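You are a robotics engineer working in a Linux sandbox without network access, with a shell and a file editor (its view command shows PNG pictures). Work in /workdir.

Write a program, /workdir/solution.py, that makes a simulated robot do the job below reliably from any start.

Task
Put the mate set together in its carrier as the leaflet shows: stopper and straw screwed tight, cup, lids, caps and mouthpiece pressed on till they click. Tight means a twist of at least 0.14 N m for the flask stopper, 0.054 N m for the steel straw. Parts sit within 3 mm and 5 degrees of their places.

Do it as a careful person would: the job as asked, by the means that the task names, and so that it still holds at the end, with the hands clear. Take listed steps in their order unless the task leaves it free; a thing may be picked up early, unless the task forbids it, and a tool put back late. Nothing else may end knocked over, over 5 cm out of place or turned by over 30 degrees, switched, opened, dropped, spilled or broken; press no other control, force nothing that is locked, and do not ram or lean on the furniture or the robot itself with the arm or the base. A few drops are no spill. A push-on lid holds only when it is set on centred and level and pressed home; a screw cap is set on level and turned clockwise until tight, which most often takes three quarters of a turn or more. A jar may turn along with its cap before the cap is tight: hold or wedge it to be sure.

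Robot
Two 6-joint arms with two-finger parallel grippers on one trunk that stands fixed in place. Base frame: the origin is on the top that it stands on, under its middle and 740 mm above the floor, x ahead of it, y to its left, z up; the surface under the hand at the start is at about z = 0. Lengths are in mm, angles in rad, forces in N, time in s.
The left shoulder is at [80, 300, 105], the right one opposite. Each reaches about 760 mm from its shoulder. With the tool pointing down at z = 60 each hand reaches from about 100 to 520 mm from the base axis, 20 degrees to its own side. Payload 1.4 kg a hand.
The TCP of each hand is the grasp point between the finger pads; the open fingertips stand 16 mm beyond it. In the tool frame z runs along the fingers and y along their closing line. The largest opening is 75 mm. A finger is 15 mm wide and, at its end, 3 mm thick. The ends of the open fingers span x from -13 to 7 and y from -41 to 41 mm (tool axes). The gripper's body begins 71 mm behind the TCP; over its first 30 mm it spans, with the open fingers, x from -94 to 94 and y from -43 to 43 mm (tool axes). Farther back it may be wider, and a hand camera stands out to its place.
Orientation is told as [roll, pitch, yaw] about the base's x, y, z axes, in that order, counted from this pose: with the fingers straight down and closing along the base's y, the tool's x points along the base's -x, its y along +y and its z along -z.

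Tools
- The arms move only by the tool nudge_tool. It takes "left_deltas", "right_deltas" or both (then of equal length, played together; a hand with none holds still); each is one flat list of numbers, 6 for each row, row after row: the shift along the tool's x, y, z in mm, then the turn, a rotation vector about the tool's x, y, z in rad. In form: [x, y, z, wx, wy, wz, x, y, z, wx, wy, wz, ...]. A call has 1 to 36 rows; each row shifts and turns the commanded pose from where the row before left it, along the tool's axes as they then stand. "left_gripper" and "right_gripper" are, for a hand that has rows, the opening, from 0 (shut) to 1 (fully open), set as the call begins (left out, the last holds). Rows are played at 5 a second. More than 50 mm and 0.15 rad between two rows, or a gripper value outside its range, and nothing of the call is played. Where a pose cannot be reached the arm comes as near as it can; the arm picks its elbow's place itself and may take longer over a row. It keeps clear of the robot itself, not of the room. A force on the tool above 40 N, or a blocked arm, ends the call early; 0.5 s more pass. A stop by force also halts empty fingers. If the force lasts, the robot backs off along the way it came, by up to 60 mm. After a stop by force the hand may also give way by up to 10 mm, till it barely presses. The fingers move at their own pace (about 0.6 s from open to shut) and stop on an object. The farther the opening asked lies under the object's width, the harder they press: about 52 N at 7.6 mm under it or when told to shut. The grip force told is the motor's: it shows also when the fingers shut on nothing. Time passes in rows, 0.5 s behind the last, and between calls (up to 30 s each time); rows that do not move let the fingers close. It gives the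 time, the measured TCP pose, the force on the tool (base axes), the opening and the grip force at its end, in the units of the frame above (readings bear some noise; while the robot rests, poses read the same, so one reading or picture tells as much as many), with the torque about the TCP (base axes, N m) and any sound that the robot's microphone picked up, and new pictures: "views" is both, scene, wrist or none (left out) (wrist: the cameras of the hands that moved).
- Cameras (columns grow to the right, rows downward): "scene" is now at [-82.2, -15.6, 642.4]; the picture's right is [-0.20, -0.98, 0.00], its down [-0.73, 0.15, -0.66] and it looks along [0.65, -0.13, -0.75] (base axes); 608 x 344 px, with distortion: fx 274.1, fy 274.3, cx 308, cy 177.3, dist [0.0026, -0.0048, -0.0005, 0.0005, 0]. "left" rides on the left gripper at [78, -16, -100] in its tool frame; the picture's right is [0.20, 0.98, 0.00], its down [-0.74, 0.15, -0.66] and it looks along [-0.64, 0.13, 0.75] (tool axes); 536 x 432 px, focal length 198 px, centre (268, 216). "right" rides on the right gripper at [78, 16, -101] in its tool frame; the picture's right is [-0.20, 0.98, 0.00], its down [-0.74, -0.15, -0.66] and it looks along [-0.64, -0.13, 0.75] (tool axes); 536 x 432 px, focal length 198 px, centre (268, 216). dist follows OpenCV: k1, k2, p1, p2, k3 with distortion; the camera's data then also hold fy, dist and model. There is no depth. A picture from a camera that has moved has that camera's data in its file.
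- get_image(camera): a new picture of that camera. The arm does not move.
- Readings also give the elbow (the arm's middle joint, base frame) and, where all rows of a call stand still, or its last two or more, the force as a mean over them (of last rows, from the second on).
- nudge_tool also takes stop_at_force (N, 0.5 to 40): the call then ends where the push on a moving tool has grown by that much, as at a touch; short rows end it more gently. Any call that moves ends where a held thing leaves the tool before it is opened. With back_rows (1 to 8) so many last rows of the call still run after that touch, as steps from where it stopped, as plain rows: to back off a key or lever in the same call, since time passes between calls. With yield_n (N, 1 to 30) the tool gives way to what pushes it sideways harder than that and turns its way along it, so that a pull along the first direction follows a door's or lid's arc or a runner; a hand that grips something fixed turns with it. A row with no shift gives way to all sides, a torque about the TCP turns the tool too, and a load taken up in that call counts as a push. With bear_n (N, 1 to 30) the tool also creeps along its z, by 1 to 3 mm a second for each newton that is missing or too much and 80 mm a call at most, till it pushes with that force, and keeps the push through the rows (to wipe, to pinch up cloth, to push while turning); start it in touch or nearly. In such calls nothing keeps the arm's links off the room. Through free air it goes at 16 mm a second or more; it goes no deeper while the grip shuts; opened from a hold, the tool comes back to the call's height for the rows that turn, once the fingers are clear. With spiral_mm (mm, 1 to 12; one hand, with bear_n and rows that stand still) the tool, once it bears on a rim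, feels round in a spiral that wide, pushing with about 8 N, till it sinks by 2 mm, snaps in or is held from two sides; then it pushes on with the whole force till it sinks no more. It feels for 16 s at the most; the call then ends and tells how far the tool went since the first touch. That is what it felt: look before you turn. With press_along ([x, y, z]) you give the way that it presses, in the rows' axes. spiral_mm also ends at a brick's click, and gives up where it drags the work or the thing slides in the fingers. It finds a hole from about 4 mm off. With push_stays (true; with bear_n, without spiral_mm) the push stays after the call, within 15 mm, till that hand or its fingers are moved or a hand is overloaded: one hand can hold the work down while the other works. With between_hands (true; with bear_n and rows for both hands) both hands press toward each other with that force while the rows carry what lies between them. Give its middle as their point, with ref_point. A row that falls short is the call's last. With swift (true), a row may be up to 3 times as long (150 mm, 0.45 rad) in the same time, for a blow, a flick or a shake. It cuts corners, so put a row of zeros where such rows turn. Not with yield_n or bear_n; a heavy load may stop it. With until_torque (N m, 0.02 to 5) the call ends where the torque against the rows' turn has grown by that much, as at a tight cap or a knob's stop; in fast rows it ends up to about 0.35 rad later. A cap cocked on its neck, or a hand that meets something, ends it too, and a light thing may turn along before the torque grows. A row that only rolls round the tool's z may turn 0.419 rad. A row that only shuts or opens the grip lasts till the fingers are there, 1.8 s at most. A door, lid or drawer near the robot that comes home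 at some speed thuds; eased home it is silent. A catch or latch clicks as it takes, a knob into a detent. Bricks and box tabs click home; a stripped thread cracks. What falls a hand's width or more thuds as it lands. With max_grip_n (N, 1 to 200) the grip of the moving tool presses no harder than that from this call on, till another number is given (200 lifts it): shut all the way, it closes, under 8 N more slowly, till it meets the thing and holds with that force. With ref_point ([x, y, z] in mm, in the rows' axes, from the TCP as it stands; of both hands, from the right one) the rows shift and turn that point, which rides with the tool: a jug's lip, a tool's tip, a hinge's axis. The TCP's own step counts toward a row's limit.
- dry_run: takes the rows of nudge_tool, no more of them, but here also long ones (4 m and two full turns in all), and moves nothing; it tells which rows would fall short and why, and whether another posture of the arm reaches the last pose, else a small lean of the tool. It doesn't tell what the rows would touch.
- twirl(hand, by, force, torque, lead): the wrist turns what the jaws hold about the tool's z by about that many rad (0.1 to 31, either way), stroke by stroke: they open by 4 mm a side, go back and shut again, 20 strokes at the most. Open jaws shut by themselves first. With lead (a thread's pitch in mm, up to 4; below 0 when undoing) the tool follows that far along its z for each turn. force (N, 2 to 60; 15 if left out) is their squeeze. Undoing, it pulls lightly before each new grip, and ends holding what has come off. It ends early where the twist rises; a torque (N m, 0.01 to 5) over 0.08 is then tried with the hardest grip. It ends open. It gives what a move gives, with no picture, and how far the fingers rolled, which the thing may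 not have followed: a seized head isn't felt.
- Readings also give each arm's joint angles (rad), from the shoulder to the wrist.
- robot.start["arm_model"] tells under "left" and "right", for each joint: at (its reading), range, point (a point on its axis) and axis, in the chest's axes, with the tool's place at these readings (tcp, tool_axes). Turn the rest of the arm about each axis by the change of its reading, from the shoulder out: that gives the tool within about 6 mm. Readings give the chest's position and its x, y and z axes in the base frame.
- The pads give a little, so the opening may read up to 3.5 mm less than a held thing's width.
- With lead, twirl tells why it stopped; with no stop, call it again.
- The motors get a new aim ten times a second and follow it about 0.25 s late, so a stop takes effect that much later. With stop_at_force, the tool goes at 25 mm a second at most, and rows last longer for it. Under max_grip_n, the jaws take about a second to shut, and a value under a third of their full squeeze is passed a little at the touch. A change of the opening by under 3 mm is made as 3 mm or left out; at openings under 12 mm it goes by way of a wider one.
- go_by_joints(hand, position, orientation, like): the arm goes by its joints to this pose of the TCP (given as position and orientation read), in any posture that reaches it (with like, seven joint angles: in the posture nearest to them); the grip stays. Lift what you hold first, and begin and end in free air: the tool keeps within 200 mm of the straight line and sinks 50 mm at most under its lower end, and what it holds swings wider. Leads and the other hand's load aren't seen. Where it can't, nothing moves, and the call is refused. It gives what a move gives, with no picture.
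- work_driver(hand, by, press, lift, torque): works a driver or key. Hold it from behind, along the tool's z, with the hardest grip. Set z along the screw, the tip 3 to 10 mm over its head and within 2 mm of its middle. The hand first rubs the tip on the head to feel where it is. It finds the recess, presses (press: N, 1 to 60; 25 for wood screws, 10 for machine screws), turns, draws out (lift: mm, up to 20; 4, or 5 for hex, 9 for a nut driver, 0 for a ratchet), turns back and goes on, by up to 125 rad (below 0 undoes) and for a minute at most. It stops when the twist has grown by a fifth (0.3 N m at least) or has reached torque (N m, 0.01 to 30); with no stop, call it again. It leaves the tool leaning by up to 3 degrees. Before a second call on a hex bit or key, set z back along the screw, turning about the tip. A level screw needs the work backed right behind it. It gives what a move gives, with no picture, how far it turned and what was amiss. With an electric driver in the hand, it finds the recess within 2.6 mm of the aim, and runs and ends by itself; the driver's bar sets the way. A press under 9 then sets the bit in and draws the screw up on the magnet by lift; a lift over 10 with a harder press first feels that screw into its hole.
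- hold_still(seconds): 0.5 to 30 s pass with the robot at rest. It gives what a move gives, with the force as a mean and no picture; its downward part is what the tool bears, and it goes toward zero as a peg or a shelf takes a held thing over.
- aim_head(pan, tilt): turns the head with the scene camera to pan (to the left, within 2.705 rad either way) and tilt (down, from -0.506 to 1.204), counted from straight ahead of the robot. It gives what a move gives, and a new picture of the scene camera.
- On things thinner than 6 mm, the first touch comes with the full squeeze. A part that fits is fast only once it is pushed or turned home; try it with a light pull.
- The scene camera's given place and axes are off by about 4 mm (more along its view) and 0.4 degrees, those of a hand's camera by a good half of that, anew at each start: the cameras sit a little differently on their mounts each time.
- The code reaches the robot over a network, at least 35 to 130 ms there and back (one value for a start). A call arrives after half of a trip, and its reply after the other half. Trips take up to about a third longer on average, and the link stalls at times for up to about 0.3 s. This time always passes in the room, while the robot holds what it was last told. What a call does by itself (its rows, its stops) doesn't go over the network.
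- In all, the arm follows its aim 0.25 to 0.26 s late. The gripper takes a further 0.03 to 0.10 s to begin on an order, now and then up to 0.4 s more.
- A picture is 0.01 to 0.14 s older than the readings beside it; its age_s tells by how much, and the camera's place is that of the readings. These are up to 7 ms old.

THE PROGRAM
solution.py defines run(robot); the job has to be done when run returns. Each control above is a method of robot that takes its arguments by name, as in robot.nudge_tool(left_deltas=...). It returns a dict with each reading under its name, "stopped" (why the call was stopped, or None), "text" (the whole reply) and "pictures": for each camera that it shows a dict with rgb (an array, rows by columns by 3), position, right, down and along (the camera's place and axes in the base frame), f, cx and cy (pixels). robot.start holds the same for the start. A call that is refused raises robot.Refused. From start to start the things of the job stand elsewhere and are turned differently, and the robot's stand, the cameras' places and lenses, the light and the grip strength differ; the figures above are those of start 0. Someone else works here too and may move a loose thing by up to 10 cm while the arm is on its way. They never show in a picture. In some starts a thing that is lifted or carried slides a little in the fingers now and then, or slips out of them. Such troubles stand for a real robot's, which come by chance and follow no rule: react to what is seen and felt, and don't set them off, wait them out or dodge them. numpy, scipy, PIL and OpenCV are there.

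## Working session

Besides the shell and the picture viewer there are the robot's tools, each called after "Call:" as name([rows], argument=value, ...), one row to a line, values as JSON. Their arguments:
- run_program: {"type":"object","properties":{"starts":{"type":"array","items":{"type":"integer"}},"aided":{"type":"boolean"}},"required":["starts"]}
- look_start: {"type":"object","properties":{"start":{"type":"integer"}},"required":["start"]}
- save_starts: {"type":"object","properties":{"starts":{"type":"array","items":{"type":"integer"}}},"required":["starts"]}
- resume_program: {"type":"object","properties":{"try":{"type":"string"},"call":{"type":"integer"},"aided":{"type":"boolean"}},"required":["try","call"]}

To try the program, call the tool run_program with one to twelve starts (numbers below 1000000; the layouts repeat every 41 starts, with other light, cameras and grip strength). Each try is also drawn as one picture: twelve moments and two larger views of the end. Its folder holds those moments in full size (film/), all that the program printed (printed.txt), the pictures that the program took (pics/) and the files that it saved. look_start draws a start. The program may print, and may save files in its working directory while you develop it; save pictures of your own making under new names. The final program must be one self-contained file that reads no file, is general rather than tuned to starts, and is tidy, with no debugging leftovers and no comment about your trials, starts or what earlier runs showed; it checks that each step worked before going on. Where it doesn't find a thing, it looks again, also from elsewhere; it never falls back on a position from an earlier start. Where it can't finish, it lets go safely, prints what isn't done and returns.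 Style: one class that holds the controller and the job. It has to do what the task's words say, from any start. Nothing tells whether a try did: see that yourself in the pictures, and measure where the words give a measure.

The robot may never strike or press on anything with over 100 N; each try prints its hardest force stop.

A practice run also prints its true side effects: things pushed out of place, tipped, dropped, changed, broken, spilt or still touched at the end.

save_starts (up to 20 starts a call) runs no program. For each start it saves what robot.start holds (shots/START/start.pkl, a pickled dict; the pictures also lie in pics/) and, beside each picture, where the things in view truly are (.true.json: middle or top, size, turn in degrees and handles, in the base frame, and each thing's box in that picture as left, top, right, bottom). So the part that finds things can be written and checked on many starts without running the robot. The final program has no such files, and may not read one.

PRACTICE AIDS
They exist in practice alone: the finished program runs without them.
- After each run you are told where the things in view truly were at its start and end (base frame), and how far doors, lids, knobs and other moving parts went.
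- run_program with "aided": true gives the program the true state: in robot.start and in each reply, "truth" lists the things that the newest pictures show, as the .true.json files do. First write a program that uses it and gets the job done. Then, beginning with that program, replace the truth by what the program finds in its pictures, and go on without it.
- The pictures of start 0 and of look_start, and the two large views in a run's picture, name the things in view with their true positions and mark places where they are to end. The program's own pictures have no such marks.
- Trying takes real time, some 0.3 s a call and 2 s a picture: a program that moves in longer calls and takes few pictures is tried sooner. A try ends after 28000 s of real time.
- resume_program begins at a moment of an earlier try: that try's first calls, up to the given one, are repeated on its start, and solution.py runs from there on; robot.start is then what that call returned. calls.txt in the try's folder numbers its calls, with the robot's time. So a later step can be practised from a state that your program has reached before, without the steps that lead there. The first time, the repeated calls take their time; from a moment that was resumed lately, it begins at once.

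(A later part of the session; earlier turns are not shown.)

Call:
run_program(starts=[1,4,7,11,13,14,19,22,29,37], aided=true)

```text
start 1: the program ran to its end; ended at 73 s after 29 calls; force stops 0; side effects: none; picture: runs/009_start1/film.png
truly, at the start (base frame, mm): mate carrier middle [290.0, -52.0, 37.0], turned 178.0 degrees; red flask middle [443.0, 326.0, 93.0], turned -100.0 degrees; yerba tin middle [436.0, 413.0, 50.0], turned -22.0 degrees; sugar tin middle [413.0, -471.0, 39.0], turned 109.0 degrees; wooden mate cup middle [583.0, -323.0, 44.0], turned 77.0 degrees; straw filter middle [515.0, -51.0, 26.0], turned 78.0 degrees; flask stopper middle [363.0, 211.0, 16.0], turned 170.0 degrees; steel flask cup middle [531.0, 311.0, 27.0], turned 159.0 degrees; green pouring lid middle [232.0, 263.0, 21.0], turned -69.0 degrees; yellow pouring lid middle [278.0, -162.0, 21.0], turned -72.0 degrees; yellow spout cap middle [523.0, -211.0, 9.0], turned 69.0 degrees; steel straw middle [455.0, -323.0, 72.0], turned -88.0 degrees; blue mouthpiece middle [456.0, -373.0, 42.0], turned -88.0 degrees; straw holder middle [455.0, -323.0, 20.0], turned 2.0 degrees; leaflet middle [667.0, -40.0, 133.0], turned -89.0 degrees
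truly, at the end (base frame, mm): mate carrier middle [290.0, -52.0, 37.0], turned 178.0 degrees; red flask middle [443.0, 326.0, 93.0], turned -100.0 degrees; yerba tin middle [436.0, 413.0, 50.0], turned -22.0 degrees; sugar tin middle [413.0, -471.0, 39.0], turned 109.0 degrees; wooden mate cup middle [583.0, -323.0, 44.0], turned 77.0 degrees; straw filter middle [515.0, -51.0, 26.0], turned 78.0 degrees; flask stopper middle [363.0, 211.0, 16.0], turned 170.0 degrees; steel flask cup middle [531.0, 311.0, 27.0], turned 159.0 degrees; green pouring lid middle [232.0, 263.0, 21.0], turned -69.0 degrees; green spout cap middle [618.0, 409.0, 9.0], turned -150.0 degrees; yellow pouring lid middle [278.0, -162.0, 21.0], turned -72.0 degrees; yellow spout cap middle [523.0, -211.0, 9.0], turned 69.0 degrees; steel straw middle [455.0, -323.0, 72.0], turned -88.0 degrees; blue mouthpiece middle [456.0, -373.0, 42.0], turned -88.0 degrees
46.313551902770996

start 4: the program ran to its end; ended at 70 s after 29 calls; force stops 0; side effects: none; picture: runs/009_start4/film.png
truly, at the start (base frame, mm): mate carrier middle [261.0, 22.0, 37.0], turned 174.0 degrees; red flask middle [372.0, 352.0, 93.0], turned 157.0 degrees; yerba tin middle [201.0, 195.0, 50.0], turned -146.0 degrees; sugar tin middle [80.0, -147.0, 39.0], turned -176.0 degrees; wooden mate cup middle [508.0, -373.0, 44.0], turned -57.0 degrees; straw filter middle [192.0, -76.0, 26.0], turned -49.0 degrees; flask stopper middle [320.0, 202.0, 16.0], turned -5.0 degrees; steel flask cup middle [546.0, 302.0, 27.0], turned 19.0 degrees; green pouring lid middle [414.0, 223.0, 21.0], turned 26.0 degrees; green spout cap middle [300.0, 292.0, 9.0], turned -84.0 degrees; yellow pouring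 lid middle [419.0, -91.0, 21.0], turned 108.0 degrees; yellow spout cap middle [344.0, -106.0, 9.0], turned 168.0 degrees; steel straw middle [229.0, -367.0, 72.0], turned -126.0 degrees; straw holder middle [229.0, -367.0, 20.0], turned -36.0 degrees; leaflet middle [607.0, -23.0, 133.0], turned -92.0 degrees
truly, at the end (base frame, mm): mate carrier middle [261.0, 22.0, 37.0], turned 174.0 degrees; red flask middle [372.0, 352.0, 93.0], turned 157.0 degrees; yerba tin middle [201.0, 195.0, 50.0], turned -146.0 degrees; sugar tin middle [80.0, -147.0, 39.0], turned -176.0 degrees; wooden mate cup middle [508.0, -373.0, 44.0], turned -57.0 degrees; straw filter middle [192.0, -76.0, 26.0], turned -49.0 degrees; flask stopper middle [320.0, 202.0, 16.0], turned -5.0 degrees; steel flask cup middle [546.0, 302.0, 27.0], turned 19.0 degrees; green pouring lid middle [414.0, 223.0, 21.0], turned 26.0 degrees; green spout cap middle [300.0, 292.0, 9.0], turned -84.0 degrees; yellow pouring lid middle [419.0, -91.0, 21.0], turned 108.0 degrees; yellow spout cap middle [344.0, -106.0, 9.0], turned 168.0 degrees; straw holder middle [229.0, -367.0, 20.0], turned -36.0 degrees
45.11407136917114

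start 7: the program ran to its end; ended at 73 s after 29 calls; force stops 0; side effects: none; picture: runs/009_start7/film.png
truly, at the start (base frame, mm): mate carrier middle [166.0, 44.0, 37.0], turned -102.0 degrees; red flask middle [639.0, 426.0, 93.0], turned -100.0 degrees; yerba tin middle [409.0, 235.0, 50.0], turned -158.0 degrees; sugar tin middle [506.0, -93.0, 39.0], turned 22.0 degrees; wooden mate cup middle [373.0, -105.0, 44.0], turned 116.0 degrees; straw filter middle [280.0, -209.0, 26.0], turned 140.0 degrees; flask stopper middle [414.0, 600.0, 16.0], turned -56.0 degrees; steel flask cup middle [469.0, 453.0, 27.0], turned 149.0 degrees; green pouring lid middle [379.0, 368.0, 21.0], turned -10.0 degrees; green spout cap middle [394.0, -4.0, 9.0], turned -180.0 degrees; yellow pouring lid middle [442.0, 132.0, 21.0], turned -173.0 degrees; yellow spout cap middle [528.0, -263.0, 9.0], turned -108.0 degrees; steel straw middle [383.0, -252.0, 72.0], turned -90.0 degrees; blue mouthpiece middle [383.0, -302.0, 42.0], turned -90.0 degrees; straw holder middle [383.0, -252.0, 20.0], turned 0.0 degrees; leaflet middle [672.0, 74.0, 133.0], turned -92.0 degrees
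truly, at the end (base frame, mm): mate carrier middle [166.0, 44.0, 37.0], turned -102.0 degrees; red flask middle [639.0, 426.0, 93.0], turned -100.0 degrees; yerba tin middle [409.0, 235.0, 50.0], turned -158.0 degrees; sugar tin middle [506.0, -93.0, 39.0], turned 22.0 degrees; wooden mate cup middle [373.0, -105.0, 44.0], turned 116.0 degrees; straw filter middle [280.0, -209.0, 26.0], turned 140.0 degrees; flask stopper middle [414.0, 600.0, 16.0], turned -56.0 degrees; steel flask cup middle [469.0, 453.0, 27.0], turned 149.0 degrees; green pouring lid middle [379.0, 368.0, 21.0], turned -10.0 degrees; green spout cap middle [394.0, -4.0, 9.0], turned -180.0 degrees; yellow pouring lid middle [442.0, 132.0, 21.0], turned -173.0 degrees; yellow spout cap middle [528.0, -263.0, 9.0], turned -108.0 degrees; steel straw middle [383.0, -252.0, 72.0], turned -90.0 degrees; blue mouthpiece middle [383.0, -302.0, 42.0], turned -90.0 degrees
46.94498586654663

start 11: the program ran to its end; ended at 71 s after 29 calls; force stops 0; side effects: none; picture: runs/009_start11/film.png
truly, at the start (base frame, mm): mate carrier middle [314.0, -202.0, 37.0], turned -90.0 degrees; red flask middle [155.0, 1.0, 93.0], turned 39.0 degrees; yerba tin middle [463.0, 44.0, 50.0], turned 167.0 degrees; sugar tin middle [309.0, -669.0, 39.0], turned -19.0 degrees; wooden mate cup middle [502.0, -494.0, 44.0], turned -152.0 degrees; straw filter middle [217.0, -229.0, 26.0], turned 100.0 degrees; flask stopper middle [477.0, -185.0, 16.0], turned 29.0 degrees; steel flask cup middle [237.0, 137.0, 27.0], turned 89.0 degrees; green pouring lid middle [408.0, 303.0, 21.0], turned -127.0 degrees; green spout cap middle [381.0, 93.0, 9.0], turned 160.0 degrees; yellow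 spout cap middle [308.0, -436.0, 9.0], turned -81.0 degrees; steel straw middle [382.0, -523.0, 72.0], turned -77.0 degrees; blue mouthpiece middle [394.0, -572.0, 42.0], turned -77.0 degrees; straw holder middle [382.0, -523.0, 20.0], turned 13.0 degrees
truly, at the end (base frame, mm): mate carrier middle [314.0, -202.0, 37.0], turned -90.0 degrees; red flask middle [155.0, 1.0, 93.0], turned 39.0 degrees; yerba tin middle [463.0, 44.0, 50.0], turned 167.0 degrees; sugar tin middle [309.0, -669.0, 39.0], turned -19.0 degrees; wooden mate cup middle [502.0, -494.0, 44.0], turned -152.0 degrees; straw filter middle [217.0, -229.0, 26.0], turned 100.0 degrees; flask stopper middle [477.0, -185.0, 16.0], turned 29.0 degrees; steel flask cup middle [237.0, 137.0, 27.0], turned 89.0 degrees; green pouring lid middle [408.0, 303.0, 21.0], turned -127.0 degrees; green spout cap middle [381.0, 93.0, 9.0], turned 160.0 degrees; yellow pouring lid middle [367.0, -753.0, 21.0], turned -136.0 degrees; steel straw middle [382.0, -523.0, 72.0], turned -77.0 degrees; blue mouthpiece middle [394.0, -572.0, 42.0], turned -77.0 degrees; straw holder middle [382.0, -523.0, 20.0], turned 13.0 degrees
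46.96300172805786

start 13: the program ran to its end; ended at 72 s after 29 calls; force stops 0; side effects: none; picture: runs/009_start13/film.png
truly, at the start (base frame, mm): mate carrier middle [262.0, -106.0, 37.0], turned 86.0 degrees; red flask middle [218.0, 199.0, 93.0], turned -132.0 degrees; yerba tin middle [380.0, 206.0, 50.0], turned 5.0 degrees; sugar tin middle [525.0, -360.0, 39.0], turned 41.0 degrees; wooden mate cup middle [493.0, -151.0, 44.0], turned -157.0 degrees; straw filter middle [377.0, -20.0, 26.0], turned 65.0 degrees; flask stopper middle [390.0, 326.0, 16.0], turned -52.0 degrees; steel flask cup middle [507.0, 133.0, 27.0], turned -147.0 degrees; green pouring lid middle [517.0, 392.0, 21.0], turned -162.0 degrees; green spout cap middle [534.0, 225.0, 9.0], turned -25.0 degrees; yellow pouring lid middle [490.0, -6.0, 21.0], turned -110.0 degrees; yellow spout cap middle [405.0, -454.0, 9.0], turned 37.0 degrees; steel straw middle [426.0, -293.0, 72.0], turned -91.0 degrees; blue mouthpiece middle [424.0, -339.0, 42.0], turned -92.0 degrees; straw holder middle [426.0, -289.0, 20.0], turned -2.0 degrees; leaflet middle [670.0, 4.0, 133.0], turned -92.0 degrees
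truly, at the end (base frame, mm): mate carrier middle [262.0, -106.0, 37.0], turned 86.0 degrees; red flask middle [218.0, 199.0, 93.0], turned -132.0 degrees; yerba tin middle [380.0, 206.0, 50.0], turned 5.0 degrees; sugar tin middle [525.0, -360.0, 39.0], turned 41.0 degrees; wooden mate cup middle [493.0, -151.0, 44.0], turned -157.0 degrees; straw filter middle [377.0, -20.0, 26.0], turned 65.0 degrees; flask stopper middle [390.0, 326.0, 16.0], turned -52.0 degrees; steel flask cup middle [507.0, 133.0, 27.0], turned -147.0 degrees; green pouring lid middle [517.0, 392.0, 21.0], turned -162.0 degrees; green spout cap middle [534.0, 225.0, 9.0], turned -25.0 degrees; yellow pouring lid middle [490.0, -6.0, 21.0], turned -110.0 degrees; yellow spout cap middle [405.0, -454.0, 9.0], turned 37.0 degrees; steel straw middle [426.0, -293.0, 72.0], turned -91.0 degrees; blue mouthpiece middle [424.0, -339.0, 42.0], turned -92.0 degrees
44.5036997795105

start 14: the program ran to its end; ended at 69 s after 29 calls; force stops 0; side effects: none; picture: runs/009_start14/film.png
truly, at the start (base frame, mm): mate carrier middle [257.0, 10.0, 37.0], turned -7.0 degrees; red flask middle [428.0, 316.0, 93.0], turned 109.0 degrees; yerba tin middle [302.0, 343.0, 50.0], turned 23.0 degrees; wooden mate cup middle [542.0, -443.0, 44.0], turned -142.0 degrees; straw filter middle [406.0, -416.0, 26.0], turned 112.0 degrees; flask stopper middle [496.0, 161.0, 16.0], turned 164.0 degrees; steel flask cup middle [296.0, 236.0, 27.0], turned -143.0 degrees; green pouring lid middle [246.0, 485.0, 21.0], turned 107.0 degrees; green spout cap middle [454.0, 235.0, 9.0], turned -38.0 degrees; yellow pouring lid middle [491.0, -155.0, 21.0], turned 3.0 degrees; yellow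 spout cap middle [201.0, -249.0, 9.0], turned -26.0 degrees; steel straw middle [475.0, -280.0, 72.0], turned -76.0 degrees; blue mouthpiece middle [488.0, -329.0, 42.0], turned -76.0 degrees; straw holder middle [475.0, -280.0, 20.0], turned 14.0 degrees; leaflet middle [661.0, 19.0, 133.0], turned -90.0 degrees
truly, at the end (base frame, mm): mate carrier middle [257.0, 10.0, 37.0], turned -7.0 degrees; red flask middle [428.0, 316.0, 93.0], turned 109.0 degrees; yerba tin middle [302.0, 343.0, 50.0], turned 23.0 degrees; wooden mate cup middle [542.0, -443.0, 44.0], turned -142.0 degrees; straw filter middle [406.0, -416.0, 26.0], turned 112.0 degrees; flask stopper middle [496.0, 161.0, 16.0], turned 164.0 degrees; steel flask cup middle [296.0, 236.0, 27.0], turned -143.0 degrees; green spout cap middle [454.0, 235.0, 9.0], turned -38.0 degrees; yellow pouring lid middle [491.0, -155.0, 21.0], turned 3.0 degrees; yellow spout cap middle [201.0, -249.0, 9.0], turned -26.0 degrees; steel straw middle [475.0, -280.0, 72.0], turned -76.0 degrees; blue mouthpiece middle [488.0, -329.0, 42.0], turned -76.0 degrees
42.86623001098633

start 19: the program ran to its end; ended at 71 s after 29 calls; force stops 0; side effects: none; picture: runs/009_start19/film.png
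truly, at the start (base frame, mm): mate carrier middle [217.0, -138.0, 37.0], turned 88.0 degrees; red flask middle [559.0, 242.0, 93.0], turned -133.0 degrees; yerba tin middle [447.0, 207.0, 50.0], turned -111.0 degrees; sugar tin middle [216.0, -449.0, 39.0], turned 128.0 degrees; wooden mate cup middle [607.0, -403.0, 44.0], turned 41.0 degrees; straw filter middle [450.0, -120.0, 26.0], turned 111.0 degrees; flask stopper middle [219.0, 346.0, 16.0], turned 38.0 degrees; steel flask cup middle [363.0, 108.0, 27.0], turned -145.0 degrees; green pouring lid middle [243.0, 245.0, 21.0], turned -145.0 degrees; green spout cap middle [519.0, -111.0, 9.0], turned 0.0 degrees; yellow pouring lid middle [626.0, -527.0, 21.0], turned 156.0 degrees; yellow spout cap middle [368.0, -426.0, 9.0], turned 60.0 degrees; steel straw middle [469.0, -334.0, 72.0], turned -83.0 degrees; blue mouthpiece middle [476.0, -384.0, 42.0], turned -83.0 degrees; straw holder middle [469.0, -334.0, 20.0], turned 7.0 degrees
truly, at the end (base frame, mm): mate carrier middle [217.0, -138.0, 37.0], turned 88.0 degrees; red flask middle [559.0, 242.0, 93.0], turned -133.0 degrees; yerba tin middle [447.0, 207.0, 50.0], turned -111.0 degrees; wooden mate cup middle [607.0, -403.0, 44.0], turned 41.0 degrees; straw filter middle [450.0, -120.0, 26.0], turned 111.0 degrees; flask stopper middle [219.0, 346.0, 16.0], turned 38.0 degrees; steel flask cup middle [363.0, 108.0, 27.0], turned -145.0 degrees; green pouring lid middle [243.0, 245.0, 21.0], turned -145.0 degrees; green spout cap middle [519.0, -111.0, 9.0], turned 0.0 degrees; yellow pouring lid middle [626.0, -527.0, 21.0], turned 156.0 degrees; yellow spout cap middle [368.0, -426.0, 9.0], turned 60.0 degrees; steel straw middle [469.0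, -334.0, 72.0], turned -83.0 degrees; blue mouthpiece middle [476.0, -384.0, 42.0], turned -83.0 degrees
44.83691191673279

start 22: the program ran to its end; ended at 73 s after 29 calls; force stops 0; side effects: none; picture: runs/009_start22/film.png
truly, at the start (base frame, mm): mate carrier middle [269.0, 65.0, 37.0], turned -103.0 degrees; red flask middle [340.0, 385.0, 93.0], turned 160.0 degrees; yerba tin middle [536.0, 374.0, 50.0], turned -118.0 degrees; sugar tin middle [493.0, -408.0, 39.0], turned 67.0 degrees; wooden mate cup middle [421.0, -37.0, 44.0], turned -66.0 degrees; straw filter middle [421.0, 29.0, 26.0], turned 73.0 degrees; flask stopper middle [385.0, 513.0, 16.0], turned -116.0 degrees; steel flask cup middle [448.0, 137.0, 27.0], turned -98.0 degrees; green pouring lid middle [679.0, 468.0, 21.0], turned -64.0 degrees; green spout cap middle [404.0, 230.0, 9.0], turned 6.0 degrees; yellow pouring lid middle [347.0, -253.0, 21.0], turned -35.0 degrees; yellow spout cap middle [201.0, -175.0, 9.0], turned -88.0 degrees; steel straw middle [464.0, -201.0, 72.0], turned -119.0 degrees; blue mouthpiece middle [440.0, -245.0, 42.0], turned -119.0 degrees; straw holder middle [464.0, -201.0, 20.0], turned -29.0 degrees; leaflet middle [666.0, 48.0, 133.0], turned -92.0 degrees
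truly, at the end (base frame, mm): mate carrier middle [269.0, 65.0, 37.0], turned -103.0 degrees; red flask middle [340.0, 385.0, 93.0], turned 160.0 degrees; yerba tin middle [536.0, 374.0, 50.0], turned -118.0 degrees; sugar tin middle [493.0, -408.0, 39.0], turned 67.0 degrees; wooden mate cup middle [421.0, -37.0, 44.0], turned -66.0 degrees; straw filter middle [421.0, 29.0, 26.0], turned 73.0 degrees; flask stopper middle [385.0, 513.0, 16.0], turned -116.0 degrees; steel flask cup middle [448.0, 137.0, 27.0], turned -98.0 degrees; green pouring lid middle [679.0, 468.0, 21.0], turned -64.0 degrees; green spout cap middle [404.0, 230.0, 9.0], turned 6.0 degrees; yellow pouring lid middle [347.0, -253.0, 21.0], turned -35.0 degrees; yellow spout cap middle [201.0, -175.0, 9.0], turned -88.0 degrees; steel straw middle [464.0, -201.0, 72.0], turned -119.0 degrees; blue mouthpiece middle [440.0, -245.0, 42.0], turned -119.0 degrees
46.22709774971008

start 29: the program ran to its end; ended at 71 s after 29 calls; force stops 0; side effects: none; picture: runs/009_start29/film.png
truly, at the start (base frame, mm): mate carrier middle [254.0, -211.0, 37.0], turned -90.0 degrees; red flask middle [354.0, 269.0, 93.0], turned -111.0 degrees; yerba tin middle [375.0, 131.0, 50.0], turned -67.0 degrees; sugar tin middle [355.0, -508.0, 39.0], turned -129.0 degrees; wooden mate cup middle [509.0, -582.0, 44.0], turned -43.0 degrees; straw filter middle [382.0, -120.0, 26.0], turned -98.0 degrees; flask stopper middle [370.0, -60.0, 16.0], turned 120.0 degrees; steel flask cup middle [574.0, 236.0, 27.0], turned -62.0 degrees; green pouring lid middle [189.0, 251.0, 21.0], turned 173.0 degrees; green spout cap middle [332.0, 31.0, 9.0], turned -158.0 degrees; yellow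 pouring lid middle [437.0, -304.0, 21.0], turned -69.0 degrees; yellow spout cap middle [222.0, -553.0, 9.0], turned -152.0 degrees; steel straw middle [355.0, -330.0, 72.0], turned -93.0 degrees; blue mouthpiece middle [352.0, -380.0, 42.0], turned -93.0 degrees; straw holder middle [355.0, -330.0, 20.0], turned -3.0 degrees; leaflet middle [614.0, -108.0, 133.0], turned -94.0 degrees
truly, at the end (base frame, mm): mate carrier middle [254.0, -211.0, 37.0], turned -90.0 degrees; red flask middle [354.0, 269.0, 93.0], turned -111.0 degrees; yerba tin middle [375.0, 131.0, 50.0], turned -67.0 degrees; wooden mate cup middle [509.0, -582.0, 44.0], turned -43.0 degrees; straw filter middle [382.0, -120.0, 26.0], turned -98.0 degrees; flask stopper middle [370.0, -60.0, 16.0], turned 120.0 degrees; steel flask cup middle [574.0, 236.0, 27.0], turned -62.0 degrees; green pouring lid middle [189.0, 251.0, 21.0], turned 173.0 degrees; green spout cap middle [332.0, 31.0, 9.0], turned -158.0 degrees; yellow pouring lid middle [437.0, -304.0, 21.0], turned -69.0 degrees; steel straw middle [355.0, -330.0, 72.0], turned -93.0 degrees; blue mouthpiece middle [352.0, -380.0, 42.0], turned -93.0 degrees; straw holder middle [355.0, -330.0, 20.0], turned -3.0 degrees
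45.12178874015808

start 37: the program ran to its end; ended at 72 s after 29 calls; force stops 0; side effects: none; picture: runs/009_start37/film.png
truly, at the start (base frame, mm): mate carrier middle [223.0, 94.0, 37.0], turned -72.0 degrees; red flask middle [266.0, 436.0, 93.0], turned 99.0 degrees; yerba tin middle [512.0, 510.0, 50.0], turned -178.0 degrees; sugar tin middle [480.0, -428.0, 39.0], turned 135.0 degrees; wooden mate cup middle [256.0, -274.0, 44.0], turned -79.0 degrees; straw filter middle [419.0, 148.0, 26.0], turned 61.0 degrees; flask stopper middle [410.0, 287.0, 16.0], turned 11.0 degrees; steel flask cup middle [509.0, 292.0, 27.0], turned -136.0 degrees; green pouring lid middle [371.0, 526.0, 21.0], turned -104.0 degrees; green spout cap middle [651.0, 387.0, 9.0], turned -171.0 degrees; yellow pouring lid middle [413.0, -243.0, 21.0], turned -132.0 degrees; yellow spout cap middle [523.0, -144.0, 9.0], turned -44.0 degrees; steel straw middle [407.0, -81.0, 72.0], turned -85.0 degrees; blue mouthpiece middle [412.0, -131.0, 42.0], turned -85.0 degrees; straw holder middle [407.0, -81.0, 20.0], turned 5.0 degrees; leaflet middle [674.0, 23.0, 133.0], turned -91.0 degrees
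truly, at the end (base frame, mm): mate carrier middle [223.0, 94.0, 37.0], turned -72.0 degrees; red flask middle [266.0, 436.0, 93.0], turned 99.0 degrees; yerba tin middle [512.0, 510.0, 50.0], turned -178.0 degrees; sugar tin middle [480.0, -428.0, 39.0], turned 135.0 degrees; wooden mate cup middle [256.0, -274.0, 44.0], turned -79.0 degrees; straw filter middle [419.0, 148.0, 26.0], turned 61.0 degrees; flask stopper middle [410.0, 287.0, 16.0], turned 11.0 degrees; steel flask cup middle [509.0, 292.0, 27.0], turned -136.0 degrees; green pouring lid middle [371.0, 526.0, 21.0], turned -104.0 degrees; green spout cap middle [651.0, 387.0, 9.0], turned -171.0 degrees; yellow pouring lid middle [413.0, -243.0, 21.0], turned -132.0 degrees; yellow spout cap middle [523.0, -144.0, 9.0], turned -44.0 degrees; steel straw middle [407.0, -81.0, 72.0], turned -85.0 degrees; blue mouthpiece middle [412.0, -131.0, 42.0], turned -85.0 degrees
45.711100339889526
```

```bash
ls /workdir/runs
```

```text
004_start0
005_start0
006_start0
006_start25
007_start23
008_start0
009_start1
009_start11
009_start13
009_start14
009_start19
009_start22
009_start29
009_start37
009_start4
009_start7
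```

```bash
cd /workdir; ls; wc -l src/*.py
```

```text
__pycache__
ba.py
ba2.py
ba_out.pkl
ba_prep.py
ba_views.pkl
build.py
carfit.pkl
carfit.py
closeup.py
dev.py
devjob.py
errfit.py
errfit2.py
fingerfit.py
hues.py
job.py
kin.py
mont.py
ov.py
pics
replay.py
runs
shapefit.py
shapes.txt
shapes_fit.txt
shots
solution.py
src
start0
t1.py
tab.py
tab2.py
v
vis.py
  221 src/10_geometry.py
  215 src/20_shapes.py
  169 src/25_pictures.py
   93 src/30_state.py
  203 src/40_motion.py
  176 src/50_seeing.py
 1077 total
```

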